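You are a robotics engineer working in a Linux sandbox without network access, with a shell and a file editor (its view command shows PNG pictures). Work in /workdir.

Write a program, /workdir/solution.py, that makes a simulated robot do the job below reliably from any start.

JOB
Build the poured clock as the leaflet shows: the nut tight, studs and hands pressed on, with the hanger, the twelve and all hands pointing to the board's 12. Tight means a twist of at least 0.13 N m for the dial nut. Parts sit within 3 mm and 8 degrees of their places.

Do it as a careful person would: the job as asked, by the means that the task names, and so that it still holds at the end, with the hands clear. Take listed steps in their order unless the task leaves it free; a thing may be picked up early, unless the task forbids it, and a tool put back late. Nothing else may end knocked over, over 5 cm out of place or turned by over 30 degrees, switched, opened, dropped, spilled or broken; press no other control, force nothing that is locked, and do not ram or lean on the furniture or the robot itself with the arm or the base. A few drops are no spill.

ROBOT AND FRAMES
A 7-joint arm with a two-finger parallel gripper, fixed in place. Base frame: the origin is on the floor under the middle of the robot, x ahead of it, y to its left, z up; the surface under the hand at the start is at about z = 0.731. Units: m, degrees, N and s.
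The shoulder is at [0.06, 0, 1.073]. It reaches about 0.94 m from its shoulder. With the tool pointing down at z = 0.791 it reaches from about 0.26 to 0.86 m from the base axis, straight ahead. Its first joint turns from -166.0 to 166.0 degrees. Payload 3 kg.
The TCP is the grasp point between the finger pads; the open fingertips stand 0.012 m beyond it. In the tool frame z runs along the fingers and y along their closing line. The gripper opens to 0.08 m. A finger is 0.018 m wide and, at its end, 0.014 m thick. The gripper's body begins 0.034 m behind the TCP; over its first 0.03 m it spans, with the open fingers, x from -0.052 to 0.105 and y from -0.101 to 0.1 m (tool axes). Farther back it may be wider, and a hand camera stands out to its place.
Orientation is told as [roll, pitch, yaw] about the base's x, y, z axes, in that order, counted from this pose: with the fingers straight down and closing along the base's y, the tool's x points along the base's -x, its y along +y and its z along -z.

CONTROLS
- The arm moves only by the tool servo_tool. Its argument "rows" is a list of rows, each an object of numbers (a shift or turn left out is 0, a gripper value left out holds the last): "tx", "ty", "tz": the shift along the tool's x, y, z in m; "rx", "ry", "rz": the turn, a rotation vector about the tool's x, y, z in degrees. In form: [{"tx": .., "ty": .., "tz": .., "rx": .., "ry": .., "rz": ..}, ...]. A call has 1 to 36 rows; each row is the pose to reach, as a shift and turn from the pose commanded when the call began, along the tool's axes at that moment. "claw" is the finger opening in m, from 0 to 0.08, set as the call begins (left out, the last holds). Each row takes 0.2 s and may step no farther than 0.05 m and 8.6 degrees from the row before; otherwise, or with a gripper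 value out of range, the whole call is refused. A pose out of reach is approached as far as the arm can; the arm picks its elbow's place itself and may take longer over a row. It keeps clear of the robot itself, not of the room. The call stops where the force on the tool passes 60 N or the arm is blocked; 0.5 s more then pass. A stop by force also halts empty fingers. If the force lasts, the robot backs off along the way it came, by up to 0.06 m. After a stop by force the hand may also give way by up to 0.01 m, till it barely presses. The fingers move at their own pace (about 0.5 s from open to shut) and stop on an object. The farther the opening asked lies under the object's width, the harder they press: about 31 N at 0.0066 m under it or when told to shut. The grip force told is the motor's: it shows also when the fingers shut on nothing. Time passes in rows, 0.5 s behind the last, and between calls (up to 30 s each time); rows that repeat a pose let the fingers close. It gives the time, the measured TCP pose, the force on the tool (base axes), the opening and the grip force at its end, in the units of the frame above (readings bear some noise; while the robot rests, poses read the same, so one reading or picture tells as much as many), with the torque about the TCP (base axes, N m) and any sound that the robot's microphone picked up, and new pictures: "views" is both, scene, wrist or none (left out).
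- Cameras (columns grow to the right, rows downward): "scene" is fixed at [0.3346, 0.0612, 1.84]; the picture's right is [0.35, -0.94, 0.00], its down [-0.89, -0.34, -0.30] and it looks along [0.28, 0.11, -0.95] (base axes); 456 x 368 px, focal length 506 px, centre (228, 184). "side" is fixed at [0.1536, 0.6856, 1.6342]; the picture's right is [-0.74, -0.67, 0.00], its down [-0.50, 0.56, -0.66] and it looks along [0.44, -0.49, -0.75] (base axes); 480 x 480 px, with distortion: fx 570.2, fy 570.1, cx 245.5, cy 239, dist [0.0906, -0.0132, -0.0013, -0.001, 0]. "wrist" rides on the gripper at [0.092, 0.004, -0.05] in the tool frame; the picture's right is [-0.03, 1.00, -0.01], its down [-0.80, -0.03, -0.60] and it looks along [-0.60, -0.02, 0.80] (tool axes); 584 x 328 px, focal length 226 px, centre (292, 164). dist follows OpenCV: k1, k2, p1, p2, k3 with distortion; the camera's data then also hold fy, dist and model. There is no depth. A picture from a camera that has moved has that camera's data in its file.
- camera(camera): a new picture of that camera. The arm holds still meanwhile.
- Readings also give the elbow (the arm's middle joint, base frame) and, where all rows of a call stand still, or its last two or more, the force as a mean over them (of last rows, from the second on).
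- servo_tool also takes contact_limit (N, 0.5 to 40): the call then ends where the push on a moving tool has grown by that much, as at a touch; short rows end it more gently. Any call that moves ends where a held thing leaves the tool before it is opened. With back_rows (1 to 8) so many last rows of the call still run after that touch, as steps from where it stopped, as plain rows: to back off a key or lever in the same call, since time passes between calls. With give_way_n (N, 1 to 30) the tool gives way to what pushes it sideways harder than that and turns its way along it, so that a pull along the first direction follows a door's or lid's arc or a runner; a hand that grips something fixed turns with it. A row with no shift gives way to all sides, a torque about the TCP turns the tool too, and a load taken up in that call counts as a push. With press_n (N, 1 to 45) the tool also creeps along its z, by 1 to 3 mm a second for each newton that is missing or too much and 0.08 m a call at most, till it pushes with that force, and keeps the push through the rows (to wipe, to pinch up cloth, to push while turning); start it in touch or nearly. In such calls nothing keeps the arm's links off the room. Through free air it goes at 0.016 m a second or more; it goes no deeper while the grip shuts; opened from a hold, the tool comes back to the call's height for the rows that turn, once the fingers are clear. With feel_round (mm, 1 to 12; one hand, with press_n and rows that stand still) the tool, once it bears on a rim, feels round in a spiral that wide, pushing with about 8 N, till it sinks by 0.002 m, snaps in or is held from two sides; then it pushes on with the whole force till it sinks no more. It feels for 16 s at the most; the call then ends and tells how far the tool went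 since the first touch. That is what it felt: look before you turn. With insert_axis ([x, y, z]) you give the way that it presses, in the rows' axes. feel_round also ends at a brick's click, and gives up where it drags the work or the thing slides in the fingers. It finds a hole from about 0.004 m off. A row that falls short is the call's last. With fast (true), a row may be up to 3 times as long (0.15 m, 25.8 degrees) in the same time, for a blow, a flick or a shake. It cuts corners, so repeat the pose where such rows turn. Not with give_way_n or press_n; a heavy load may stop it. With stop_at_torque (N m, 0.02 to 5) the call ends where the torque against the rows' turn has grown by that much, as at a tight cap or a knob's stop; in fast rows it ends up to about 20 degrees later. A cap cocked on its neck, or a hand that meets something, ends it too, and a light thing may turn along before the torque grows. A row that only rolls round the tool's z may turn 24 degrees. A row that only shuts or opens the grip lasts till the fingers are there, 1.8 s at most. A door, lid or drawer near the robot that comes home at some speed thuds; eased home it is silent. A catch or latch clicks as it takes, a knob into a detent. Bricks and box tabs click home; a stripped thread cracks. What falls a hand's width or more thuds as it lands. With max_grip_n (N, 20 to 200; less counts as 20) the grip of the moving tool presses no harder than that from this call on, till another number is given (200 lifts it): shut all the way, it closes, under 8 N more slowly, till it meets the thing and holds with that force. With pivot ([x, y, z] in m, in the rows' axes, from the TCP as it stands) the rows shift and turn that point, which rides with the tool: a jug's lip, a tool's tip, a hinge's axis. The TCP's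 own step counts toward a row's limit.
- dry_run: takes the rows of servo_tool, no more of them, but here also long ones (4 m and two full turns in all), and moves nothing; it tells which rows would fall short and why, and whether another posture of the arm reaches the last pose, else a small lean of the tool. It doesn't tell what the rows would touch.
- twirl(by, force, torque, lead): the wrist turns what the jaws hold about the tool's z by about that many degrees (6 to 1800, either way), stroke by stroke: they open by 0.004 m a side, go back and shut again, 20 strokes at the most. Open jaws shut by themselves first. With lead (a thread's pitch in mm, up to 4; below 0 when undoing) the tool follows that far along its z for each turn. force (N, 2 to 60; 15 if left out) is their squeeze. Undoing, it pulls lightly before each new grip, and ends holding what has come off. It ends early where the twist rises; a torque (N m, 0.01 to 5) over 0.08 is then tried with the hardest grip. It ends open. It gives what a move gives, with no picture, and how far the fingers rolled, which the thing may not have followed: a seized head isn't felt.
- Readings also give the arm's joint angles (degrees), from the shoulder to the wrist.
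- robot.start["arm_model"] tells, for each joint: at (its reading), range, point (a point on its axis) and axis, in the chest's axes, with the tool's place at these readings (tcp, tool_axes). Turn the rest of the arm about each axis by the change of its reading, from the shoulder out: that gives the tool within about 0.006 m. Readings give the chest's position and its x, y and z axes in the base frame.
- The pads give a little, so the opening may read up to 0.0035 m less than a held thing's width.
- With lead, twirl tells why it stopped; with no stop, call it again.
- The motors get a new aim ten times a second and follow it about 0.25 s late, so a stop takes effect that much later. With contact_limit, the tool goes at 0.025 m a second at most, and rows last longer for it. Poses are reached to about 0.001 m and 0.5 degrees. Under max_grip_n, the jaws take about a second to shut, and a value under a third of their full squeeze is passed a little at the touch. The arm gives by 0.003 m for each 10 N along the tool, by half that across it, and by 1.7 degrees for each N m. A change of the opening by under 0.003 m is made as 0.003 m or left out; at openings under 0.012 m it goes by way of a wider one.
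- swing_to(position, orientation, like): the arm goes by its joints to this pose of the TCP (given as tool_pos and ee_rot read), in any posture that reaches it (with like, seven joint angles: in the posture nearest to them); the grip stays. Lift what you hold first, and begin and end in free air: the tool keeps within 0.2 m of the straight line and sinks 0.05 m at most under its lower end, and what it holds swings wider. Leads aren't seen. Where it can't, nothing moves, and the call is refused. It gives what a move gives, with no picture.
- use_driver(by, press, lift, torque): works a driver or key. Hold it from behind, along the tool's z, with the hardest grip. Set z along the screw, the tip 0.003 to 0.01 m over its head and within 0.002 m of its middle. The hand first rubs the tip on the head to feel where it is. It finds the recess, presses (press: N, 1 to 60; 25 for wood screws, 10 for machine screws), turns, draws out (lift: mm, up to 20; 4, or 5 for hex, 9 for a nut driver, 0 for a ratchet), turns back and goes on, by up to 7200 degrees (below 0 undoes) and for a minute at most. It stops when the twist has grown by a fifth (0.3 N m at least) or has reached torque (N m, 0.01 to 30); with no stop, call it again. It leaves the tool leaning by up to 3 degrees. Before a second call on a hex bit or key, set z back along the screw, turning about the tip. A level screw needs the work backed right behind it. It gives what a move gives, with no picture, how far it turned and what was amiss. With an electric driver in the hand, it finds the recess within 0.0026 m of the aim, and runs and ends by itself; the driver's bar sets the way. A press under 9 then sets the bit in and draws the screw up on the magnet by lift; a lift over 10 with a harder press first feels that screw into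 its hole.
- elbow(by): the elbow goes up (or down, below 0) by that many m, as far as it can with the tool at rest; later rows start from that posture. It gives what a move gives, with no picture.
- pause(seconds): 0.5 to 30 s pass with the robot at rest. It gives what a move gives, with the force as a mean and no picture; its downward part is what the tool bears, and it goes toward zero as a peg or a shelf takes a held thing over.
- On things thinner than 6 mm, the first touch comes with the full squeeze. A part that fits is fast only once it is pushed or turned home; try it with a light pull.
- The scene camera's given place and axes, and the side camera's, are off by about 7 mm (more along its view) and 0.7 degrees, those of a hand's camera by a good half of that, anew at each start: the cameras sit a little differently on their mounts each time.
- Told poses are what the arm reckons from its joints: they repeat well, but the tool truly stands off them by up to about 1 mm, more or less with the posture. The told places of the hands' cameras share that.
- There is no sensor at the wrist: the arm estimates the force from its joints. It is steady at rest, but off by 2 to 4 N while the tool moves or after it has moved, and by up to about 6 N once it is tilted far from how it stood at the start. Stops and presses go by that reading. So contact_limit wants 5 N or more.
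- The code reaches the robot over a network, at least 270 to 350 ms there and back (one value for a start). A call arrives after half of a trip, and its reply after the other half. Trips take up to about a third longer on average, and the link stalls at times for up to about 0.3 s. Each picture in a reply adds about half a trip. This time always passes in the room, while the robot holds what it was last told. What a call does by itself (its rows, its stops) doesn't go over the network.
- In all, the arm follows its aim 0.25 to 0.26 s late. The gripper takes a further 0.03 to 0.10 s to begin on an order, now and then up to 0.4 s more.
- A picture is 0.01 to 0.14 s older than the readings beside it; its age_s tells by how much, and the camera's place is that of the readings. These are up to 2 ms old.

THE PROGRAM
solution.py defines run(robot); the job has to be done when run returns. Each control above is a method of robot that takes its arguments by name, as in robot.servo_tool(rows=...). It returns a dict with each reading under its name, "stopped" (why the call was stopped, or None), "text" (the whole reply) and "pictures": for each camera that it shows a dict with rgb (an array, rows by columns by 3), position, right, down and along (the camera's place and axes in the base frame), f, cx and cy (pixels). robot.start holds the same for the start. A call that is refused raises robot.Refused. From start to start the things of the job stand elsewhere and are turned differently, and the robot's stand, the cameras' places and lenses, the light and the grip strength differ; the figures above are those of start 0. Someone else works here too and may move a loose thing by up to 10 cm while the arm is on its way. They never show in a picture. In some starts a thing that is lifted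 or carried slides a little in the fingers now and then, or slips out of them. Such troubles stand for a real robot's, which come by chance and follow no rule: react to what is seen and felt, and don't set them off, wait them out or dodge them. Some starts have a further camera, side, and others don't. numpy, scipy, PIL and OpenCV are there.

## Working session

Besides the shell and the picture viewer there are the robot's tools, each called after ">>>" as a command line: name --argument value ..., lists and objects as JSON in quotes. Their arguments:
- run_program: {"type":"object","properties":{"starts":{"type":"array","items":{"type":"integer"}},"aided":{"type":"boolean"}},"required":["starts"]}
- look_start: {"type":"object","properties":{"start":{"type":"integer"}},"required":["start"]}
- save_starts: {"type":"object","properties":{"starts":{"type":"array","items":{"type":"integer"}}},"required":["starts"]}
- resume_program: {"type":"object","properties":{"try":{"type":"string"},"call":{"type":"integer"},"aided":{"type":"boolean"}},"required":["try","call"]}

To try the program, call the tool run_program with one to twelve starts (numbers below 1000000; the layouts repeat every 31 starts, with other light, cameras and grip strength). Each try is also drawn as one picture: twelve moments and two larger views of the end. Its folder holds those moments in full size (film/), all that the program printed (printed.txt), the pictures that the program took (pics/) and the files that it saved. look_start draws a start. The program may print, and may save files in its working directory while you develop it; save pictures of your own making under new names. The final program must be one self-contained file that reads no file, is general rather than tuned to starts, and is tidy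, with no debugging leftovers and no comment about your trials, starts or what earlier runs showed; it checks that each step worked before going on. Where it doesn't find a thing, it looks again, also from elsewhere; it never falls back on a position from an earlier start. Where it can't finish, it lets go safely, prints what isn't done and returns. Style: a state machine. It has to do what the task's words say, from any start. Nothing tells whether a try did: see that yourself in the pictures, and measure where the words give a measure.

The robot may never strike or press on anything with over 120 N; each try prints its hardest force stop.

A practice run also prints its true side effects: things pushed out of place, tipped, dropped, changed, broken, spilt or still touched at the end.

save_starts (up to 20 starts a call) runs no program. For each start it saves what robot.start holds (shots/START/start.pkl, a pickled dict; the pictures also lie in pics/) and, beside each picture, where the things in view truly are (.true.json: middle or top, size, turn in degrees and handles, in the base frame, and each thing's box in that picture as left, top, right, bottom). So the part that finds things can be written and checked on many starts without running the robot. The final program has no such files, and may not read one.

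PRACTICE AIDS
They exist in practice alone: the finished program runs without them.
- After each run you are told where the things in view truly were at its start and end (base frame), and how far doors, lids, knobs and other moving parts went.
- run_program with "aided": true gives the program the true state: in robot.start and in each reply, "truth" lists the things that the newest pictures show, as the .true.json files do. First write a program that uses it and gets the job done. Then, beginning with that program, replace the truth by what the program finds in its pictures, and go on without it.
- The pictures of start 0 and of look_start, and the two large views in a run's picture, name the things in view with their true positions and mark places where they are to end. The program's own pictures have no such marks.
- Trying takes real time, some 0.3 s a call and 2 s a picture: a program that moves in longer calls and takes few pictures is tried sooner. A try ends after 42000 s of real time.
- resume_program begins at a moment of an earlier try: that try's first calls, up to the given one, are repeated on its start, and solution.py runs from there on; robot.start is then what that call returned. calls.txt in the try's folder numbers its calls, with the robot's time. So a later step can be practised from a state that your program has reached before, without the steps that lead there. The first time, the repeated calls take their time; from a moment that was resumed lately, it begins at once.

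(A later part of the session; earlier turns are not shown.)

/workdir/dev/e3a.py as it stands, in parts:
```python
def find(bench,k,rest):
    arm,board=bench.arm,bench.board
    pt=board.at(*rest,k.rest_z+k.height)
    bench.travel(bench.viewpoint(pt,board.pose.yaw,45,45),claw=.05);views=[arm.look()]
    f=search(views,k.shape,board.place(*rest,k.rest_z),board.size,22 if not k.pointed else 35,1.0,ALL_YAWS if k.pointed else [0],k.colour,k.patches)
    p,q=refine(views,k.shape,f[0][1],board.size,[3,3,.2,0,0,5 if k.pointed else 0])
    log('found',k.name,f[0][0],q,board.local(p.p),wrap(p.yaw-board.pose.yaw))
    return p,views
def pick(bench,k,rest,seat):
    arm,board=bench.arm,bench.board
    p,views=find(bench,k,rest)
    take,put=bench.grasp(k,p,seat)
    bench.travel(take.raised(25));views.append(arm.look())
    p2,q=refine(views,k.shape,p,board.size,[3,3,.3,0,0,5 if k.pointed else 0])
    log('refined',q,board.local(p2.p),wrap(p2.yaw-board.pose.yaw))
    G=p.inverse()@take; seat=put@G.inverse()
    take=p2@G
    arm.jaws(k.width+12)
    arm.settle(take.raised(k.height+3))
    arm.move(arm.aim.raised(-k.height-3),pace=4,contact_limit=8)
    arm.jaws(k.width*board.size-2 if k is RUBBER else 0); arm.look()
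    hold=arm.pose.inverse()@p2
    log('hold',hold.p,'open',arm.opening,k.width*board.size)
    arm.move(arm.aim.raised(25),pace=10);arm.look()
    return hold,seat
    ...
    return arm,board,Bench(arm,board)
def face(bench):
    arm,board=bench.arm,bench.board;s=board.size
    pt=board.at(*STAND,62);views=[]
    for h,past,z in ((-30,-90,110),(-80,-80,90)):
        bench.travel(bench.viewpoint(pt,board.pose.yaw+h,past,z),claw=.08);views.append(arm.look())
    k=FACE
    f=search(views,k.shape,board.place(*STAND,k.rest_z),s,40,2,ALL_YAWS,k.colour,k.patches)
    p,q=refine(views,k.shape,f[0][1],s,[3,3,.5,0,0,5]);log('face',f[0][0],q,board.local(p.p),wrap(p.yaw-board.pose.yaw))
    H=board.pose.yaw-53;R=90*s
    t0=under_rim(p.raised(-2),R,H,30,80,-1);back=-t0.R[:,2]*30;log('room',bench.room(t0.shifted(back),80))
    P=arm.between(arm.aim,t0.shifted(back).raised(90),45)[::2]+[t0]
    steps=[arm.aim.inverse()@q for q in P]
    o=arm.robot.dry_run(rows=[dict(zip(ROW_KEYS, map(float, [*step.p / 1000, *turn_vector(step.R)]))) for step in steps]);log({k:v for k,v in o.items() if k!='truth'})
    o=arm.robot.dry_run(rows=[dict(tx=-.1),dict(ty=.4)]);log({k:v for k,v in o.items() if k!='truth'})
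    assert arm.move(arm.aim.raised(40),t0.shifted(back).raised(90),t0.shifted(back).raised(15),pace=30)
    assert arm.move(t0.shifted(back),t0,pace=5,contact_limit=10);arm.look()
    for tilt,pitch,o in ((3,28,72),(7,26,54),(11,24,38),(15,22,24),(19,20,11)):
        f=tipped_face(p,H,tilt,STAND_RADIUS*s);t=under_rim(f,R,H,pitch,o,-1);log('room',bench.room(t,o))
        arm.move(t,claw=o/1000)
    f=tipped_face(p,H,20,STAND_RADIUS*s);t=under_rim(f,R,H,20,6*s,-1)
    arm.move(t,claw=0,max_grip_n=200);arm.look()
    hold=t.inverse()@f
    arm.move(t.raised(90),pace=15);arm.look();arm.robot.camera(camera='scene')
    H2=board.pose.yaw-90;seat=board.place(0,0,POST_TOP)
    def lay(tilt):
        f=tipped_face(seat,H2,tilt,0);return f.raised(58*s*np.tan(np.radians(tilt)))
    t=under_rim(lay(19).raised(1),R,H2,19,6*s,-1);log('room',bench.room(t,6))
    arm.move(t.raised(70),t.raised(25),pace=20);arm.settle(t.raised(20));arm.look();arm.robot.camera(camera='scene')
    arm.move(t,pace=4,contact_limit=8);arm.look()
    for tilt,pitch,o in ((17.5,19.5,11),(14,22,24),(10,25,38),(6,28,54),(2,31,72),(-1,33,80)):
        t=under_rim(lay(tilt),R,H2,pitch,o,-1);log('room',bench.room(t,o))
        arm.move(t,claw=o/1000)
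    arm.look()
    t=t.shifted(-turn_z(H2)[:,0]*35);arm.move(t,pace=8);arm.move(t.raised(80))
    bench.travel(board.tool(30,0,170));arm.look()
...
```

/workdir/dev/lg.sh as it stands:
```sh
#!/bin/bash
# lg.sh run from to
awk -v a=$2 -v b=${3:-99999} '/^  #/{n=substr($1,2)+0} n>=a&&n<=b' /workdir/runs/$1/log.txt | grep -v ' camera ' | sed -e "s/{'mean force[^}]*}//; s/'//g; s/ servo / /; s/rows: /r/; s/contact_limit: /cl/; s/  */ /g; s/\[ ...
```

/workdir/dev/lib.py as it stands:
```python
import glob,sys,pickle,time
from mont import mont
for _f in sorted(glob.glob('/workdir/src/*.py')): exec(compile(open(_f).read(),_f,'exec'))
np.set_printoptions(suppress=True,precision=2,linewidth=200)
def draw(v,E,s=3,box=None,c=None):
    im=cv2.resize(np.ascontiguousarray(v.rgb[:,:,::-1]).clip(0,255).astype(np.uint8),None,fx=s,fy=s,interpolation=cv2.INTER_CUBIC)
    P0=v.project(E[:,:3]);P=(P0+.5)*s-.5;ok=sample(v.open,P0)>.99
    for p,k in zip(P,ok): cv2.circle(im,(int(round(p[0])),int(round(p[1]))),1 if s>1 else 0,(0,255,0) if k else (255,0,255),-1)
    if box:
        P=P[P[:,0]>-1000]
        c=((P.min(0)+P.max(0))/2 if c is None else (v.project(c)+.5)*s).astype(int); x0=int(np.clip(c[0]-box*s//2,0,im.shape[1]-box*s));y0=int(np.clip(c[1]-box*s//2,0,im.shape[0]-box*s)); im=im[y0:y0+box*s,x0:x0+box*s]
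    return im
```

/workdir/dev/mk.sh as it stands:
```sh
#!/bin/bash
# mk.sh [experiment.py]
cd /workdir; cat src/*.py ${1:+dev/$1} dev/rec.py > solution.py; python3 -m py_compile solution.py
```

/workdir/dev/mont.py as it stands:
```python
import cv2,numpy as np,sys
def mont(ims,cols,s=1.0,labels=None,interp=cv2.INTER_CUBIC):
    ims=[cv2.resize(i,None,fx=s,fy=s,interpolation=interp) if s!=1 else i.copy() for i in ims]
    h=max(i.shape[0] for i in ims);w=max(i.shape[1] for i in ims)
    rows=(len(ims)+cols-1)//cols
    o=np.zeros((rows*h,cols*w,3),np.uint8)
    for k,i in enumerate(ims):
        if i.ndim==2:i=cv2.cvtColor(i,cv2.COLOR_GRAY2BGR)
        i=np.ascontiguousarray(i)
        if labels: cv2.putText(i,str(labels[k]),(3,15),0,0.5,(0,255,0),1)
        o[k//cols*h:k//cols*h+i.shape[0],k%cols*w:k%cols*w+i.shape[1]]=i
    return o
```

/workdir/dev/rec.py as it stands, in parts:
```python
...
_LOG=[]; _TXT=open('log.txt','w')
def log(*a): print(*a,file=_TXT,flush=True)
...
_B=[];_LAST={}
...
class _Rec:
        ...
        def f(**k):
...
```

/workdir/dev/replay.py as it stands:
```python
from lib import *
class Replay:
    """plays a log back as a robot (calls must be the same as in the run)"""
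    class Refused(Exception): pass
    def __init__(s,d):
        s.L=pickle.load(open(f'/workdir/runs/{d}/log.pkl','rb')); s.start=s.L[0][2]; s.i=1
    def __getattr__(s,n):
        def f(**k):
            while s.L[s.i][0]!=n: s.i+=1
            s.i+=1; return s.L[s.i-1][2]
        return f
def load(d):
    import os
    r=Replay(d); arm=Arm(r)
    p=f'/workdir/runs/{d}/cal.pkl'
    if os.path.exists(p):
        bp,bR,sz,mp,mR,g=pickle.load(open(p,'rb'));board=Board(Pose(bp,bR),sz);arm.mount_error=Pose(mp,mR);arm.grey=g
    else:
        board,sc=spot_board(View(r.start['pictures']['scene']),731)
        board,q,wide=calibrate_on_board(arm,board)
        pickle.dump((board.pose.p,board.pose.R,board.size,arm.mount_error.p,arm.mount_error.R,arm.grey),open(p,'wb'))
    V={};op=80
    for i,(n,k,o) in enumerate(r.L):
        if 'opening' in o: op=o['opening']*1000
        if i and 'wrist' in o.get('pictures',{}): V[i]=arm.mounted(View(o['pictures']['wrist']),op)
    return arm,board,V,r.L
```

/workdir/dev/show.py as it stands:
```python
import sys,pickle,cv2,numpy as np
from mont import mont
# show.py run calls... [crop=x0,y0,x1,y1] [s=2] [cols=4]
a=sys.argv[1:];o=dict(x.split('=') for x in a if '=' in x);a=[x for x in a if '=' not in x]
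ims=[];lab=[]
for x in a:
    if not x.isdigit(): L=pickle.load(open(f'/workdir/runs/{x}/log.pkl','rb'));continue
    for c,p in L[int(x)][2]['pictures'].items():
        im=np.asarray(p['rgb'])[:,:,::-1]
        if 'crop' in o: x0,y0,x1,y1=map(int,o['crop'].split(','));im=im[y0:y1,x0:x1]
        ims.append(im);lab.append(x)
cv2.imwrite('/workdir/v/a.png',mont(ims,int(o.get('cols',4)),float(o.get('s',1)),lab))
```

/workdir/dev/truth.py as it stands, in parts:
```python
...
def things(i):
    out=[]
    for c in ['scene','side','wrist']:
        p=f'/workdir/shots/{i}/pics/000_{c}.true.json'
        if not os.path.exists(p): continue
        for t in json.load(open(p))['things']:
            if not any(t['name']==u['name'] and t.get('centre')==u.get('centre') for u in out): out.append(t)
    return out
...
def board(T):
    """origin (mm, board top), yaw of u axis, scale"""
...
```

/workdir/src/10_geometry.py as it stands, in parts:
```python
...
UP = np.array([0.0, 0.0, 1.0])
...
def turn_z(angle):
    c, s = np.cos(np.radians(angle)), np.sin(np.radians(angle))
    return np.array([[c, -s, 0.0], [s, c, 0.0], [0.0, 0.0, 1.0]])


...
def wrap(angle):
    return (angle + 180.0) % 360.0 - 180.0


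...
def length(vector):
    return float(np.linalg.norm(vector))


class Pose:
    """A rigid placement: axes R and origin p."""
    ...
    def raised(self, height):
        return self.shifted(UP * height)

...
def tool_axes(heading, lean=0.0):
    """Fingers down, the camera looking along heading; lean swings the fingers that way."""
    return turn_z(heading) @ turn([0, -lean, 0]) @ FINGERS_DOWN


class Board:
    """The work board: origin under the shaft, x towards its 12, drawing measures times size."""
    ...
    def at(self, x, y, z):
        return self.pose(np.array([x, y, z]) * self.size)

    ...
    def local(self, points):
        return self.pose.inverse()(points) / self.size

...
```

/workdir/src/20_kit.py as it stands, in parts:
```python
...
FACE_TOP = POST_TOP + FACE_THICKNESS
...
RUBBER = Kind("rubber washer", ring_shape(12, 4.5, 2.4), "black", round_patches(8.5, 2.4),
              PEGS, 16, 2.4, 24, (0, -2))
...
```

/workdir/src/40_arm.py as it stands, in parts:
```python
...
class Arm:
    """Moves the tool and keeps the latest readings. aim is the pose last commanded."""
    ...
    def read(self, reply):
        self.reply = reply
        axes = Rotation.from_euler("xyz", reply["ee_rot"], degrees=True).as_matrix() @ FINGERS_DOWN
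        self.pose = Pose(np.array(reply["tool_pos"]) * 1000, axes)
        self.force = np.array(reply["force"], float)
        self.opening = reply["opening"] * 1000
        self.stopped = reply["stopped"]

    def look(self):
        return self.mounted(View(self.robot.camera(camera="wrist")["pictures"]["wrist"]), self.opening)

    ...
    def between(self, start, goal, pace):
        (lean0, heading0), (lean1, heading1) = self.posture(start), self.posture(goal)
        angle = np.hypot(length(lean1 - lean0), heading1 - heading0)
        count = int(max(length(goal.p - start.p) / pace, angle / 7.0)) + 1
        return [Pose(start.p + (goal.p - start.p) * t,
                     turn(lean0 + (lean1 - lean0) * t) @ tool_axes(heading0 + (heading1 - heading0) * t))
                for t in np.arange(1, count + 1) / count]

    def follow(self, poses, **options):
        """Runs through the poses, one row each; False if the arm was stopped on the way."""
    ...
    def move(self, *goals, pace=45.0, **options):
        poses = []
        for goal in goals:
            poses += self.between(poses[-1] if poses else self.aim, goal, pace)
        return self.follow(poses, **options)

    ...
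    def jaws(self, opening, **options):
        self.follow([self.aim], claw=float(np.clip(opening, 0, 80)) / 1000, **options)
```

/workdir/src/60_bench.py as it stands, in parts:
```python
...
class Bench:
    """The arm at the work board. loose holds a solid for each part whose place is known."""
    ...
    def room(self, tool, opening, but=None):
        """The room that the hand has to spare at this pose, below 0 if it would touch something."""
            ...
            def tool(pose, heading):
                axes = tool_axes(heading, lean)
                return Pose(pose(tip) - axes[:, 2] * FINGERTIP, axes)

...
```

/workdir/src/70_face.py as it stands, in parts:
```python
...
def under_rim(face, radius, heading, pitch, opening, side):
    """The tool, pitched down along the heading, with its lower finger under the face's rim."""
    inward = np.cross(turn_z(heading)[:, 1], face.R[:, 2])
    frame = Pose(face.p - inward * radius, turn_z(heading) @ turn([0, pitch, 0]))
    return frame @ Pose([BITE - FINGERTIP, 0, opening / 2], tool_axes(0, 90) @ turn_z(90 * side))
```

>>> run_program --starts '[3]' --aided true

```text
start 3: the program ran to its end; ended at 144 s after 99 calls; force stops 0; side effects: none; picture: runs/010_start3/film.png
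truly, at the start (base frame, m): clock hanger middle [0.788, 0.085, 0.757], turned -79.0 degrees; rubber washer middle [0.685, 0.065, 0.756], turned -79.0 degrees; poured clock face middle [0.815, -0.333, 0.795], turned 96.0 degrees; brass washer middle [0.676, 0.121, 0.755], turned -107.0 degrees; dial nut middle [0.615, 0.052, 0.754], turned -90.0 degrees; hour stud middle [0.64, -0.276, 0.753], turned -173.0 degrees; hour stud middle [0.648, -0.32, 0.753], turned 51.0 degrees; hour stud middle [0.657, -0.364, 0.753], turned -103.0 degrees; hour stud middle [0.666, -0.408, 0.753], turned -113.0 degrees; hour hand middle [0.578, 0.162, 0.755], turned 122.0 degrees; minute hand middle [0.718, 0.188, 0.755], turned -79.0 degrees; second hand middle [0.641, 0.241, 0.757], turned -79.0 degrees
truly, at the end (base frame, m): clock hanger middle [0.752, -0.078, 0.796], turned -80.0 degrees; rubber washer middle [0.734, -0.082, 0.816], turned -82.0 degrees; poured clock face middle [0.834, -0.352, 0.795], turned 96.0 degrees; brass washer middle [0.676, 0.121, 0.755], turned -107.0 degrees; dial nut middle [0.615, 0.052, 0.754], turned -90.0 degrees; hour stud middle [0.64, -0.276, 0.753], turned -173.0 degrees; hour stud middle [0.648, -0.32, 0.753], turned 51.0 degrees; hour stud middle [0.657, -0.364, 0.753], turned -103.0 degrees; hour stud middle [0.666, -0.408, 0.753], turned -113.0 degrees; hour hand middle [0.578, 0.162, 0.755], turned 122.0 degrees; minute hand middle [0.718, 0.188, 0.755], turned -79.0 degrees; second hand middle [0.641, 0.241, 0.757], turned -79.0 degrees; clock movement middle [0.734, -0.082, 0.813], turned -79.0 degrees; clock work board middle [0.715, -0.086, 0.765], turned -79.0 degrees; clock leaflet middle [0.97, -0.036, 0.856], turned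 -79.0 degrees
```

```bash
cd /workdir && dev/lg.sh 010_start3 44 47;dev/lg.sh 010_start3 55 79 330; cd dev;  python3 show.py 010_start3 46 48 57 60 crop=245,160,385,328 s=2.5
```

```text
 #44 67s {r2, cl8} [-20.2 159.8 26.3] [0. -0.1 14.8] F [0.9, -0.2, 2.6] o 36.4 0.0 
 #45 68s {r1, claw: 0.0209} [-20.1 159.8 26.5] [-0.1 -0.1 14.8] F [0.9, 0.0, 2.6] o 19.4 1.3 
 T rubber [-19.2 159.5 19.6] yaw -2 tilt 2 z [15.4 24.8]
hold [-0.52 0.52 10.32] open 19.400000000000002 22.93635545120545
 #47 70s {r3} [-19.6 160.4 51.7] [-0.1 -0.1 14.8] F [0.9, 0.8, 2.0] o 19.4 0.5 
 T rubber [-19. 160.6 45.8] yaw -2 tilt 2 z [40.5 50. ]
 #55 80s {r5, cl8} [-0. -0.7 101.2] [-0.1 0. -0.2] F [-0.1, -0.7, 1.1] o 19.4 1.4 
 T rubber [0.9 -0. 94.9] yaw -17 tilt 2 z [89.7 99.1]
miss [0.54 -0.08 21.44]
 #56 82s {r7, cl8} [-0. -0.6 81.9] [-0.1 0. -0.2] F [-0.7, -1.1, 3.7] o 19.4 1.4 
 T rubber [1.7 -1.3 81.3] yaw -12 tilt 9 z [77.2 86.6]
miss [0.54 0.02 2.94]
 T hanger [20.1 0.5 59.4] yaw -1 tilt 0 z [50. 67.7]
 #58 84s {r1, claw: 0.032} [0.1 -0.6 81.9] [-0.1 0. -0.2] F [-0.1, -1.2, 2.9] o 32.4 0.1 
 T rubber [0.9 -0. 80.3] yaw -3 tilt 34 z [71.9 88.7]
 #59 86s {r4} [-0. -0.7 128.7] [-0.1 -0.1 -0.2] F [-0.2, 0.7, -0.3] o 32.4 0.0 
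 #61 89s {r7, claw: 0.08} [-51.2 -223.5 176.8] [0.2 0.2 -30. ] F [0.7, 0.4, 1.1] o 79.9 0.0 
 #63 92s {r8, claw: 0.08} [16.5 -187.4 156.4] [-0.2 0.1 -80. ] F [1.0, -0.7, 0.2] o 79.9 0.0 
face 1.0599629878997803 0.9891304347826086 [33.7 -274.44 55.13] 175.16981526570987
room 20.627902288795195
 #65 dry_run {r11} every row is in reach
{stopped: None, text: every row is in reach, every row is in reach: , pictures: {}}
 #66 dry_run {r2} would fall short: row 1, 2 (row 1: the arm is stretched; short by 0.04 m and 0.0 degrees; no clear posture reaches the last pose from here)
{stopped: None, text: would fall short: row 1, 2 (row 1: the arm is stretched; short by 0.04 m and 0.0 degrees; no clear posture reaches the last pose from here), would fall short: row 1, 2 (row 1: the arm is stretched; short by 0.04 m and 0.0 degrees; no clear posture reaches the last pose from here), pictures: {}}
 #67 100s {r21} [-19.8 -204.3 195. ] [-60. 0. 36.9] F [-0.4, -2.9, -0.4] o 79.9 0.1 
 #68 101s {r3} [-19.6 -204.4 116.2] [-60.1 0. 37. ] F [-0.3, -2.9, 0.6] o 79.9 0.1 
 #69 104s {r10, cl10} [-3.4 -225.9 84.4] [-60. 0.1 37. ] F [-1.5, -1.5, 0.3] o 79.9 0.1 
room 8.027367683505817
 #71 105s {r1, claw: 0.072} [-5.4 -224. 90.6] [-62. -0.1 37. ] F [1.4, -2.5, -2.0] o 72.0 0.1 
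 T poured face [33.8 -274. 59.4] yaw 175 tilt 3 z [51. 67.7]
room 6.416370985135362
 #72 107s {r1, claw: 0.054} [-7.8 -219.9 91.6] [-63.8 0.1 37. ] F [-0.5, -2.2, -1.3] o 54.0 0.5 
 T poured face [35.6 -275.5 61.5] yaw 175 tilt 7 z [42.6 79.3]
room 5.470287771954313
 #73 108s {r1, claw: 0.038} [-8.7 -218.2 93.7] [-66.1 0. 37. ] F [0.3, -3.1, -2.3] o 38.2 0.1 
 T poured face [37.1 -279. 62.5] yaw 175 tilt 11 z [35.3 90.8]
room 5.223305768764368
 #74 110s {r1, claw: 0.024} [-10.5 -216.3 95.5] [-67.9 -0.2 37. ] F [0.1, -3.5, 0.1] o 24.1 0.1 
 T poured face [38.7 -281.4 63.6] yaw 174 tilt 15 z [28. 100.2]
room 5.212004480892826
 #75 111s {r1, claw: 0.011} [-10.3 -216.7 98. ] [-69.9 0.1 37. ] F [1.3, -2.7, -0.2] o 11.2 0.0 
 T poured face [49.5 -297.4 58.3] yaw 175 tilt 0 z [55.2 60.4]
 #76 112s {r1, claw: 0, max_grip_n: 200} [-10.4 -216.7 97.9] [-69.9 0.1 37. ] F [1.3, -2.7, -0.1] o 0.0 50.9 
 #78 115s {r7} [-9.9 -216.6 192.3] [-69.8 0.1 37. ] F [-0.7, -3.6, 0.2] o 0.0 50.6 
```

View /workdir/v/a.png

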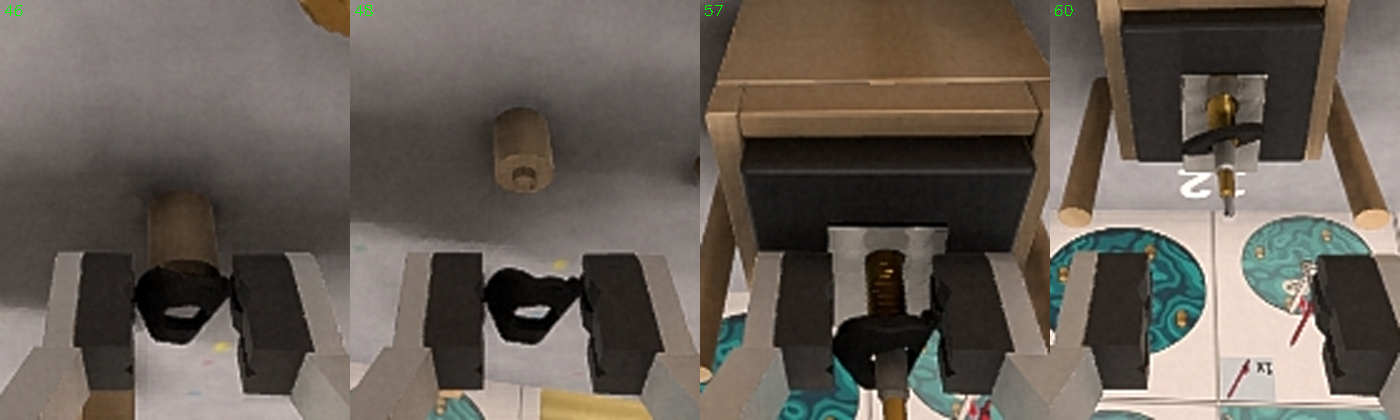

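```bash
cd /workdir && python3 - <<'E'
p='/workdir/dev/e3a.py'; s=open(p).read()
a=s.index("    P=arm.between(arm.aim,t0");b=s.index("    assert arm.move(arm.aim.raised(40)")
s=s[:a]+s[b:]
s=s.replace("under_rim(p.raised(-2),R,H,30,80,-1)","under_rim(p.raised(-1),R,H,25,80,-1)")
a=s.index("    for tilt,pitch,o in ((3,28,72)");b=s.index("    H2=board")
s=s[:a]+"""    log('room',bench.room(t0,80));arm.jaws(0);arm.look();t=t0
    arm.move(t.raised(20),pace=5)
    arm.move(t.raised(90),pace=15);arm.look();arm.robot.camera(camera='scene')
"""+s[b:]
a=s.index("    for tilt,pitch,o in ((17.5");b=s.index("    arm.look()\n    t=t.shifted")
s=s[:a]+"""    arm.jaws(16);arm.jaws(30);arm.jaws(50);arm.jaws(80)
    t=under_rim(lay(0).raised(-1),R,H2,27,80,-1);log('room',bench.room(t,80));arm.move(t,pace=3)
"""+s[b:]
s=s.replace("arm.jaws(k.width*board.size-2 if k is RUBBER else 0); arm.look()","""
    if k is RUBBER:
        for d in (1.5,1,.5,0,-.5): arm.jaws(34);arm.jaws(k.width*board.size+d);arm.look()
    else: arm.jaws(0)""")
s=s.replace("    face(bench)","""    arm.jaws(11);arm.move(board.tool(0,0,69).raised(12),pace=5,contact_limit=6);arm.move(arm.aim.raised(50));arm.jaws(40);arm.look()
    face(bench)""")
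open(p,'w').write(s)
E
dev/mk.sh e3a.py
```

```text
(no output)
```

>>> run_program --starts '[3]' --aided true

```text
start 3: the program ran to its end; ended at 162 s after 109 calls; force stops 0; side effects: none; picture: runs/011_start3/film.png
truly, at the start (base frame, m): clock hanger middle [0.788, 0.085, 0.757], turned -79.0 degrees; rubber washer middle [0.685, 0.065, 0.756], turned -79.0 degrees; poured clock face middle [0.815, -0.333, 0.795], turned 96.0 degrees; brass washer middle [0.676, 0.121, 0.755], turned -107.0 degrees; dial nut middle [0.615, 0.052, 0.754], turned -90.0 degrees; hour stud middle [0.64, -0.276, 0.753], turned -173.0 degrees; hour stud middle [0.648, -0.32, 0.753], turned 51.0 degrees; hour stud middle [0.657, -0.364, 0.753], turned -103.0 degrees; hour stud middle [0.666, -0.408, 0.753], turned -113.0 degrees; hour hand middle [0.578, 0.162, 0.755], turned 122.0 degrees; minute hand middle [0.718, 0.188, 0.755], turned -79.0 degrees; second hand middle [0.641, 0.241, 0.757], turned -79.0 degrees
truly, at the end (base frame, m): clock hanger middle [0.752, -0.079, 0.796], turned -79.0 degrees; rubber washer middle [0.733, -0.082, 0.805], turned -93.0 degrees; poured clock face middle [0.734, -0.083, 0.809], turned 60.0 degrees; brass washer middle [0.676, 0.121, 0.755], turned -107.0 degrees; dial nut middle [0.615, 0.052, 0.754], turned -90.0 degrees; hour stud middle [0.64, -0.276, 0.753], turned -173.0 degrees; hour stud middle [0.648, -0.32, 0.753], turned 51.0 degrees; hour stud middle [0.657, -0.364, 0.753], turned -103.0 degrees; hour stud middle [0.666, -0.408, 0.753], turned -113.0 degrees; hour hand middle [0.578, 0.162, 0.755], turned 122.0 degrees; minute hand middle [0.718, 0.188, 0.755], turned -79.0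 degrees; second hand middle [0.641, 0.241, 0.757], turned -79.0 degrees; clock movement middle [0.734, -0.082, 0.813], turned -79.0 degrees; clock work board middle [0.715, -0.086, 0.765], turned -79.0 degrees; clock leaflet middle [0.97, -0.036, 0.856], turned -79.0 degrees
```

```bash
cd /workdir && dev/lg.sh 011_start3 43 200 | grep -v 'claw: 0.034'; grep camera runs/011_start3/log.txt | cut -d' ' -f3 | xargs
```

```text
 #43 67s {r2, cl8} [-19. 160.6 25.9] [-0.1 0. 15.3] F [-0.4, -0.6, 0.8] o 36.4 0.1 
 #45 69s {r1, claw: 0.0245} [-19.2 160.5 25.9] [-0.1 0. 15.3] F [-0.5, -0.6, 1.0] o 24.5 0.0 
 #48 72s {r1, claw: 0.024} [-19.2 160.5 25.9] [-0.1 0. 15.3] F [-0.5, -0.7, 0.9] o 23.4 0.1 
 #51 75s {r1, claw: 0.0235} [-19.2 160.5 25.9] [-0.1 0. 15.3] F [-0.5, -0.7, 0.9] o 23.4 0.1 
 #54 78s {r1, claw: 0.023} [-19.2 160.5 25.9] [-0.1 0. 15.3] F [-0.4, -0.6, 0.9] o 22.7 1.7 
 T rubber [-19.8 160.7 17.7] yaw -0 tilt 1 z [15.6 18.8]
 T rubber [-19.8 160.7 17.7] yaw -0 tilt 0 z [15.6 18.8]
 #57 86s {r1, claw: 0.0225} [-19.2 160.5 25.9] [-0.1 0. 15.3] F [-0.5, -0.7, 0.9] o 22.7 0.0 
hold [-0.02 -0.07 9.69] open 22.700000000000003 22.955194759028217
 #59 88s {r3} [-18.7 160.6 51.9] [-0.1 0. 15.3] F [-1.0, 0.1, 2.2] o 22.7 0.5 
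 T rubber [-19.8 160.7 42.8] yaw -0 tilt 0 z [41.8 44.9]
 T rubber [-18.8 160.4 43.9] yaw -0 tilt 0 z [42.8 44.9]
 #61 90s {r2} [-19.5 160.8 114.4] [-0.1 0. 15.3] F [0.0, -0.2, -0.1] o 22.7 0.3 
 T rubber [-19.8 160.7 105.5] yaw -0 tilt 0 z [104.5 106.6]
 #62 92s {r6} [-0.1 0.7 130.2] [-0.1 0. 0.5] F [0.5, -1.5, 1.5] o 22.7 0.4 
 T rubber [-0.1 1.2 121.2] yaw -15 tilt 0 z [120.2 123.3]
 #63 94s {r1} [-0.3 0.5 123.9] [-0.1 0. 0.5] F [-0.7, -1.7, 2.1] o 22.7 0.3 
 T rubber [-0.3 0.2 114.9] yaw -15 tilt 0 z [113.9 117. ]
 #64 95s {r1} [0.1 -0.4 121.9] [0. 0. 0.5] F [0.0, -1.3, 2.1] o 22.7 0.6 
 T rubber [-0.3 0.2 112.9] yaw -15 tilt 0 z [111.8 113.9]
 #65 96s {r1} [-0. -0.4 119.8] [0. 0. 0.5] F [0.5, -1.8, 1.9] o 22.7 0.2 
 T rubber [-0.3 0.2 110.8] yaw -15 tilt 0 z [109.7 112.9]
 #67 99s {r5, cl8} [-0.3 0.2 100.1] [0. 0. 0.5] F [-0.2, -1.0, 3.1] o 22.7 0.4 
 T rubber [-0.3 0.2 90.9] yaw -15 tilt 0 z [89.9 93. ]
miss [-0.23 0.02 21.02]
 #68 101s {r7, cl8} [-0. 0.3 81. ] [0. 0. 0.5] F [0.3, -1.0, 1.7] o 22.7 0.6 
 T rubber [-0.3 0.2 72.1] yaw -15 tilt 1 z [71. 74.2]
miss [-0.03 0.22 2.72]
 #70 103s {r1, claw: 0.032} [-0. 0.3 81. ] [0. 0. 0.5] F [0.4, -1.1, 1.7] o 31.7 0.1 
 T rubber [-0.3 0.2 68.9] yaw -15 tilt 0 z [67.9 70. ]
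 #71 105s {r4} [-0.6 0.1 127.9] [-0.1 -0.1 0.5] F [0.2, -1.3, 0.4] o 31.7 0.0 
 #73 106s {r1, claw: 0.011} [-0.3 0.1 127.7] [-0.1 0. 0.5] F [-0.4, -0.9, 0.4] o 10.8 0.1 
 #74 109s {r9, cl6} [0.1 0.5 82.7] [0. 0. -0.] F [0.4, -0.3, 2.4] o 10.8 0.1 
 T hanger [20. 0.4 58.5] yaw -0 tilt 0 z [50.1 67.9]
 #75 110s {r2} [-0.8 -0.2 133.7] [-0.1 0. -0. ] F [1.0, -1.9, 0.7] o 10.8 0.1 
 T hanger [20. 0.4 59.5] yaw -0 tilt 0 z [50.1 67.9]
 #76 112s {r1, claw: 0.04} [-0.6 -0.1 133.7] [0. 0. -0.] F [0.9, -1.6, 0.9] o 40.0 0.0 
 #78 115s {r7, claw: 0.08} [-50.9 -222.9 177.4] [0.2 0.1 -29.8] F [0.4, -1.3, 1.1] o 79.9 0.1 
 #80 118s {r8, claw: 0.08} [15.6 -188.2 156. ] [0. 0.1 -80.1] F [0.0, -0.1, 0.7] o 79.9 0.0 
face 1.049867868423462 0.9891304347826086 [32.94 -274.35 55.08] 175.07205537971646
room 14.582952695981323
 #82 124s {r21} [-21.3 -199.8 196.1] [-61.4 -5.2 34.4] F [-0.9, -2.0, -1.4] o 79.9 0.0 
 #83 126s {r4} [-23.5 -201.1 116.7] [-64.8 -0.1 36.8] F [-0.1, -2.5, -0.8] o 79.9 0.0 
 #84 129s {r10, cl10} [-6.3 -223.7 88.1] [-64.7 -0.1 36.8] F [-0.8, -0.8, 0.8] o 79.9 0.1 
room 1.3273409859726977
 #86 131s {r1, claw: 0.0} [-5. -224.8 93.8] [-66.5 -0.3 36.7] F [3.2, -5.8, 7.7] o 5.8 67.2 
 T poured face [40.7 -283.9 64.8] yaw 174 tilt 21 z [16.7 113.9]
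 T poured face [40.7 -283.9 64.8] yaw 173 tilt 21 z [16.7 113.9]
 #88 133s {r5} [-5.6 -223.2 108.9] [-64.9 -0.1 37.2] F [-0.7, -2.8, -2.6] o 5.8 67.0 
 T poured face [39.3 -280.4 75.2] yaw 173 tilt 25 z [18.8 131.7]
 #89 135s {r5} [-6.1 -223.1 182. ] [-64.9 0. 37.2] F [-0.1, -3.6, -0.2] o 5.8 67.1 
 T poured face [39.3 -280.4 147.4] yaw 173 tilt 25 z [90.9 204.9]
 T poured face [39.3 -280.4 148.4] yaw 173 tilt 25 z [90.9 204.9]
 T poured face [39.3 -280.4 147.4] yaw 173 tilt 25 z [90.9 204.9]
room 13.191658000046669
 #92 140s {r18} [-0.6 75.3 146.7] [-71. -0.1 -0. ] F [1.3, -3.1, -1.1] o 5.8 66.8 
 T poured face [0.8 -0. 120.2] yaw 137 tilt 19 z [76.3 165.1]
 #93 141s {r1} [-0.3 75.5 145.3] [-71. -0.1 -0. ] F [2.1, -2.0, -0.2] o 5.8 67.1 
 T poured face [0.8 -0. 119.1] yaw 137 tilt 19 z [75.2 163. ]
 #94 142s {r1} [-0. 75.6 143.4] [-71. -0.1 -0. ] F [1.3, -2.9, -0.2] o 5.8 66.2 
 T poured face [0.8 -0. 117. ] yaw 137 tilt 19 z [73.1 162. ]
 #95 144s {r1} [-0.4 75.3 141.2] [-71. -0.1 -0. ] F [0.6, -3.1, -0.2] o 5.8 67.1 
 T poured face [0.8 -0. 114.9] yaw 137 tilt 19 z [71. 158.9]
 #98 147s {r6, cl8} [-0.1 75.2 120.8] [-71.1 0. -0. ] F [0.5, -2.2, -0.8] o 5.8 67.1 
 T poured face [0.8 -0. 94. ] yaw 137 tilt 19 z [50.1 139. ]
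 #100 148s {r1, claw: 0.016} [-0.2 75.2 120.5] [-71. -0.1 -0. ] F [0.5, -2.3, -0.1] o 15.8 0.3 
 T poured face [0.6 -1.1 90.9] yaw 137 tilt 17 z [50.1 131.7]
 #101 150s {r1, claw: 0.03} [-0.2 75.2 120.4] [-71.1 0. -0. ] F [0.5, -2.2, -0.1] o 29.9 0.0 
 T poured face [0.8 -0. 87.8] yaw 138 tilt 15 z [53.3 123.3]
 #102 151s {r1, claw: 0.05} [-0.2 75.2 120.3] [-71.1 0. -0. ] F [0.5, -2.2, -0.2] o 49.7 0.2 
 T poured face [0.8 -0. 83.6] yaw 138 tilt 11 z [57.4 109.7]
 #103 152s {r1, claw: 0.08} [-0.4 75.2 120.2] [-71.1 0. -0. ] F [0.5, -2.2, 0.1] o 79.9 0.2 
 T poured face [1. 1. 77.3] yaw 139 tilt 4 z [64.8 89.9]
room 8.113993959124462
 #104 155s {r8} [-0.1 62.9 102.6] [-63.1 0.3 -0. ] F [0.3, -0.9, 1.4] o 79.9 0.0 
 T hanger [19.8 -0.6 59.5] yaw -0 tilt 0 z [50.1 67.9]
 T rubber [-0.3 0.2 68.9] yaw -14 tilt 0 z [67.9 70. ]
 T poured face [0.6 -1.1 73.1] yaw 139 tilt 0 z [70. 76.3]
 #106 157s {r5} [-0.5 100.1 102.4] [-63.1 0.2 0.1] F [1.5, -2.9, -0.2] o 79.9 0.1 
 #107 158s {r2} [-1.1 98.7 186.5] [-63. 0.3 -0. ] F [1.8, -2.7, -0.8] o 79.9 0.1 
 #108 161s {r9} [29.9 1.5 170.2] [0.1 0.1 0.1] F [0.5, -1.1, 2.7] o 79.9 0.0 
#2 #4 #6 #8 #10 #12 #14 #22 #28 #31 #34 #36 #38 #46 #49 #52 #55 #58 #60 #66 #69 #72 #77 #79 #81 #85 #87 #90 #91 #96 #97 #99 #105 #109
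```

```bash
cd /workdir && tail -4 runs/011_start3/calls.txt | cut -c1-150; cat > dev/mkstate.py <<'E'
from replay import *
import base64
d=sys.argv[1]
L=pickle.load(open(f'/workdir/runs/{d}/log.pkl','rb'));st={k:v for k,v in L[0][2].items() if k not in('pictures','truth','text')}
w=dict(L[0][2]['pictures']['wrist']);w['rgb']=np.zeros((8,8,3),np.uint8);st['pictures']={'wrist':w}
cal=pickle.load(open(f'/workdir/runs/{d}/cal.pkl','rb'))
open('/workdir/dev/state.py','w').write(f'''
def resume(robot):
    import base64
    st,(bp,bR,sz,mp,mR,g)=_pk.loads(base64.b64decode({base64.b64encode(pickle.dumps((st,cal)))!r}))
    now=robot.start;robot.start=st;arm=Arm(robot);arm.read(now);arm.aim=arm.pose
    _LOG[0]=('start',{{}},st);_pk.dump((bp,bR,sz,mp,mR,g),open('cal.pkl','wb'))
    board=Board(Pose(bp,bR),sz);arm.mount_error=Pose(mp,mR);arm.grey=g;_B.append(Board(Pose(bp,bR),sz))
    return arm,board,Bench(arm,board)
''')
E
(cd dev; python3 mkstate.py 011_start3); cat dev/e3.py dev/state.py > dev/e4.py; cat >> dev/e4.py <<'E'
def run(robot):
    arm,board,bench=resume(robot);s=board.size
    # drag the rim with the side of the shut fingertips
    def rim(a,r,z,h=None):
        return Pose(board.at(0,0,z)+turn_z(board.pose.yaw+a)[:,0]*r+UP*12,tool_axes(board.pose.yaw+a+180))
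    R=90*s+9
    arm.move(rim(210,R+5,150),claw=0);arm.move(rim(210,R+5,68),pace=15);arm.look()
    arm.move(rim(210,R-1.2,68),pace=1,contact_limit=6)
    arm.follow([rim(a,R-1.2,68) for a in range(207,179,-3)])
    arm.follow([rim(a,R-1.7,68) for a in range(177,149,-3)])
    arm.move(rim(150,R+5,68),rim(150,R+5,150))
    # press and twist on top
    arm.move(board.tool(0,0,110,60),claw=.08)
    arm.move(board.tool(0,0,FACE_TOP,60).raised(8),pace=2,contact_limit=5)
    z=board.local(arm.pose.p)[2];log('z',z)
    arm.move(board.tool(0,0,z-1,30));arm.move(board.tool(0,0,z-1,0));arm.move(board.tool(0,0,z-1,-30))
    arm.move(board.tool(0,0,150,-30));arm.look()
E
dev/mk.sh e4.py
```

```text
106 157.2 s servo_tool
107 158.5 s servo_tool
108 161.1 s servo_tool
109 161.5 s camera
```

>>> resume_program --try "011_start3" --call 108 --aided true

```text
start 3: the program ran to its end; ended at 190 s after 14 calls; force stops 0; side effects: none; picture: runs/012_start3/film.png
truly, at the start (base frame, m): clock hanger middle [0.788, 0.085, 0.757], turned -79.0 degrees; rubber washer middle [0.685, 0.065, 0.756], turned -79.0 degrees; poured clock face middle [0.815, -0.333, 0.795], turned 96.0 degrees; brass washer middle [0.676, 0.121, 0.755], turned -107.0 degrees; dial nut middle [0.615, 0.052, 0.754], turned -90.0 degrees; hour stud middle [0.64, -0.276, 0.753], turned -173.0 degrees; hour stud middle [0.648, -0.32, 0.753], turned 51.0 degrees; hour stud middle [0.657, -0.364, 0.753], turned -103.0 degrees; hour stud middle [0.666, -0.408, 0.753], turned -113.0 degrees; hour hand middle [0.578, 0.162, 0.755], turned 122.0 degrees; minute hand middle [0.718, 0.188, 0.755], turned -79.0 degrees; second hand middle [0.641, 0.241, 0.757], turned -79.0 degrees
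truly, at the end (base frame, m): clock hanger middle [0.752, -0.08, 0.796], turned -85.0 degrees; rubber washer middle [0.734, -0.081, 0.805], turned -125.0 degrees; poured clock face middle [0.733, -0.082, 0.809], turned -13.0 degrees; brass washer middle [0.676, 0.121, 0.755], turned -107.0 degrees; dial nut middle [0.615, 0.052, 0.754], turned -90.0 degrees; hour stud middle [0.64, -0.276, 0.753], turned -173.0 degrees; hour stud middle [0.648, -0.32, 0.753], turned 51.0 degrees; hour stud middle [0.657, -0.364, 0.753], turned -103.0 degrees; hour stud middle [0.666, -0.408, 0.753], turned -113.0 degrees; hour hand middle [0.578, 0.162, 0.755], turned 122.0 degrees; minute hand middle [0.718, 0.188, 0.755], turned -79.0 degrees; second hand middle [0.641, 0.241, 0.757], turned -79.0 degrees; clock movement middle [0.734, -0.082, 0.813], turned -80.0 degrees; clock work board middle [0.715, -0.086, 0.765], turned -79.0 degrees; clock leaflet middle [0.97, -0.036, 0.856], turned -79.0 degrees
```

```bash
cd /workdir && dev/lg.sh $(ls runs | tail -1) 2 200
```

```text
 #2 165s {r6} [-90.9 -54.4 81.1] [-0.1 0. 30.1] F [0.2, -0.4, 1.3] o 0.0 51.1 
 #4 168s {r7, cl6} [-85.4 -51.1 80.4] [-0.1 0. 30.1] F [-0.6, -1.5, 0.5] o 0.0 51.4 
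 #5 171s {r10} [-98.1 -1.6 80.2] [-0.3 -0.3 -0.1] F [0.5, -1.4, 1.3] o 0.0 50.9 
 T hanger [19.8 -0.6 59.5] yaw -1 tilt 0 z [50.1 67.9]
 T rubber [1. 1. 68.9] yaw -18 tilt 0 z [67.9 70. ]
 T poured face [1.8 -0.2 73.1] yaw 135 tilt 0 z [70. 76.3]
 #6 174s {r10} [-85.4 47.5 80. ] [-0.1 0. -29.9] F [-3.0, -0.6, 2.2] o 0.0 51.3 
 T hanger [19.8 -0.6 59.5] yaw -2 tilt 0 z [50.1 67.9]
 T rubber [0.8 -0. 68.9] yaw -21 tilt 0 z [67.9 70. ]
 T poured face [1.8 -0.2 73.1] yaw 112 tilt 0 z [70. 76.3]
 #7 175s {r3} [-90.8 50.9 162.7] [0. -0.1 -29.9] F [1.6, 0.0, 0.0] o 0.0 50.9 
 T rubber [1. 1. 68.9] yaw -21 tilt 0 z [67.9 70. ]
 #8 179s {r13, claw: 0.08} [-0.3 -2. 110.1] [-0.2 0. 60.1] F [-0.5, 0.3, 1.4] o 79.6 0.0 
 #9 182s {r13, cl5} [-0.3 -2.3 88.9] [-0.2 0. 60. ] F [1.4, 0.5, 2.9] o 79.6 0.1 stopped in row 13: touch
 T poured face [1.8 -0.2 73.1] yaw 111 tilt 0 z [70. 76.3]
z 88.91659064122591
 #10 184s {r5} [-0.2 0.6 88.7] [0. 0. 29.9] F [-0.2, -1.2, 4.3] o 79.6 0.2 
 T hanger [19.8 -0.6 58.5] yaw -3 tilt 0 z [50.1 67.9]
 T rubber [1. 1. 68.9] yaw -22 tilt 1 z [66.9 70. ]
 T poured face [-0.5 -0.9 73.1] yaw 95 tilt 0 z [70. 76.3]
 T movement [0.8 -0. 77.3] yaw -1 tilt 0 z [50.1 103.4]
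 #11 186s {r5} [0.7 0.6 88.9] [0. 0. -0.2] F [-0.7, -1.3, 3.2] o 79.6 0.0 
 T hanger [19.8 -0.6 59.5] yaw -3 tilt 0 z [50.1 67.9]
 T rubber [1. 1. 68.9] yaw -23 tilt 0 z [67.9 70. ]
 T poured face [-0.3 0.2 73.1] yaw 88 tilt 0 z [70. 76.3]
 #12 188s {r5} [0.3 0.5 88.9] [0. -0.1 -30.1] F [-1.1, 0.1, 5.5] o 79.6 0.0 
 T hanger [19.6 -1.6 59.5] yaw -7 tilt 0 z [50.1 67.9]
 T rubber [1. 1. 68.9] yaw -46 tilt 0 z [67.9 70. ]
 T poured face [-0.3 0.2 73.1] yaw 66 tilt 0 z [70. 76.3]
 #13 189s {r2} [-0.8 0.3 149.3] [0. 0. -30.] F [0.3, -0.3, 1.3] o 79.6 0.1 
 T hanger [19.6 -1.6 59.5] yaw -6 tilt 0 z [50.1 67.9]
```

```bash
cd /workdir && cat dev/e3.py dev/state.py > dev/e4.py; cat >> dev/e4.py <<'E'
def run(robot):
    arm,board,bench=resume(robot);s=board.size
    def rim(a,r,z,h=None):
        return Pose(board.at(0,0,z)+turn_z(board.pose.yaw+a)[:,0]*r+UP*12,tool_axes(board.pose.yaw+a+180))
    R=90*s+9
    arm.move(rim(250,R+5,150),claw=0);arm.move(rim(250,R+5,66),pace=15);arm.look()
    arm.move(rim(250,R-2,66),pace=1,contact_limit=8)
    arm.move(rim(250,R-2,69),pace=1)
    for a0 in (250,220,190,160): arm.follow([rim(a,R-2,69) for a in range(a0-3,a0-31,-3)])
    arm.move(rim(130,R-2,66),pace=1)
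    arm.move(rim(130,R+5,66),rim(130,R+5,150))
    arm.move(board.tool(0,0,110,60),claw=.08);arm.look()
    arm.move(board.tool(0,0,87,60),pace=2)
    for h in (40,20,0,-20,-14,-8,0,20,40,60,54,48): arm.move(board.tool(0,0,85.5,h))
    arm.move(board.tool(0,0,150,48));arm.look()
E
dev/mk.sh e4.py; cat > dev/t7.py <<'E'
from lib import *
import truth
for i in range(31):
    T=truth.things(i); o,yaw,s=truth.board(T); f=[t for t in T if 'face' in t['name']][0]
    print(i,'%.0f/%.0f'%(wrap(f['yaw']-yaw),length(np.array(f['centre'][:2])*1000-[60,0])),end='; ')
E
cd dev; python3 t7.py
```

```text
0 4/810; 1 -177/782; 2 1/890; 3 175/825; 4 -36/883; 5 8/822; 6 -11/887; 7 167/761; 8 -1/870; 9 -17/823; 10 -174/869; 11 169/851; 12 -9/762; 13 -6/870; 14 -175/829; 15 154/895; 16 161/843; 17 -3/902; 18 -166/758; 19 13/851; 20 -11/851; 21 6/816; 22 158/794; 23 22/863; 24 2/852; 25 -25/799; 26 159/846; 27 164/868; 28 159/860; 29 175/849; 30 2/846; 
```

>>> resume_program --try "011_start3" --call 108 --aided true

```text
start 3: the program ran to its end; ended at 211 s after 28 calls; force stops 0; side effects: none; picture: runs/013_start3/film.png
truly, at the start (base frame, m): clock hanger middle [0.788, 0.085, 0.757], turned -79.0 degrees; rubber washer middle [0.685, 0.065, 0.756], turned -79.0 degrees; poured clock face middle [0.815, -0.333, 0.795], turned 96.0 degrees; brass washer middle [0.676, 0.121, 0.755], turned -107.0 degrees; dial nut middle [0.615, 0.052, 0.754], turned -90.0 degrees; hour stud middle [0.64, -0.276, 0.753], turned -173.0 degrees; hour stud middle [0.648, -0.32, 0.753], turned 51.0 degrees; hour stud middle [0.657, -0.364, 0.753], turned -103.0 degrees; hour stud middle [0.666, -0.408, 0.753], turned -113.0 degrees; hour hand middle [0.578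, 0.162, 0.755], turned 122.0 degrees; minute hand middle [0.718, 0.188, 0.755], turned -79.0 degrees; second hand middle [0.641, 0.241, 0.757], turned -79.0 degrees
truly, at the end (base frame, m): poured clock face middle [0.734, -0.082, 0.809], turned 10.0 degrees; brass washer middle [0.676, 0.121, 0.755], turned -107.0 degrees; dial nut middle [0.615, 0.052, 0.754], turned -90.0 degrees; hour stud middle [0.64, -0.276, 0.753], turned -173.0 degrees; hour stud middle [0.648, -0.32, 0.753], turned 51.0 degrees; hour stud middle [0.657, -0.364, 0.753], turned -103.0 degrees; hour stud middle [0.666, -0.408, 0.753], turned -113.0 degrees; hour hand middle [0.578, 0.162, 0.755], turned 122.0 degrees; minute hand middle [0.718, 0.188, 0.755], turned -79.0 degrees; second hand middle [0.641, 0.241, 0.757], turned -79.0 degrees; clock movement middle [0.734, -0.082, 0.813], turned -78.0 degrees; clock work board middle [0.715, -0.086, 0.765], turned -79.0 degrees; clock leaflet middle [0.97, -0.036, 0.856], turned -79.0 degrees
```

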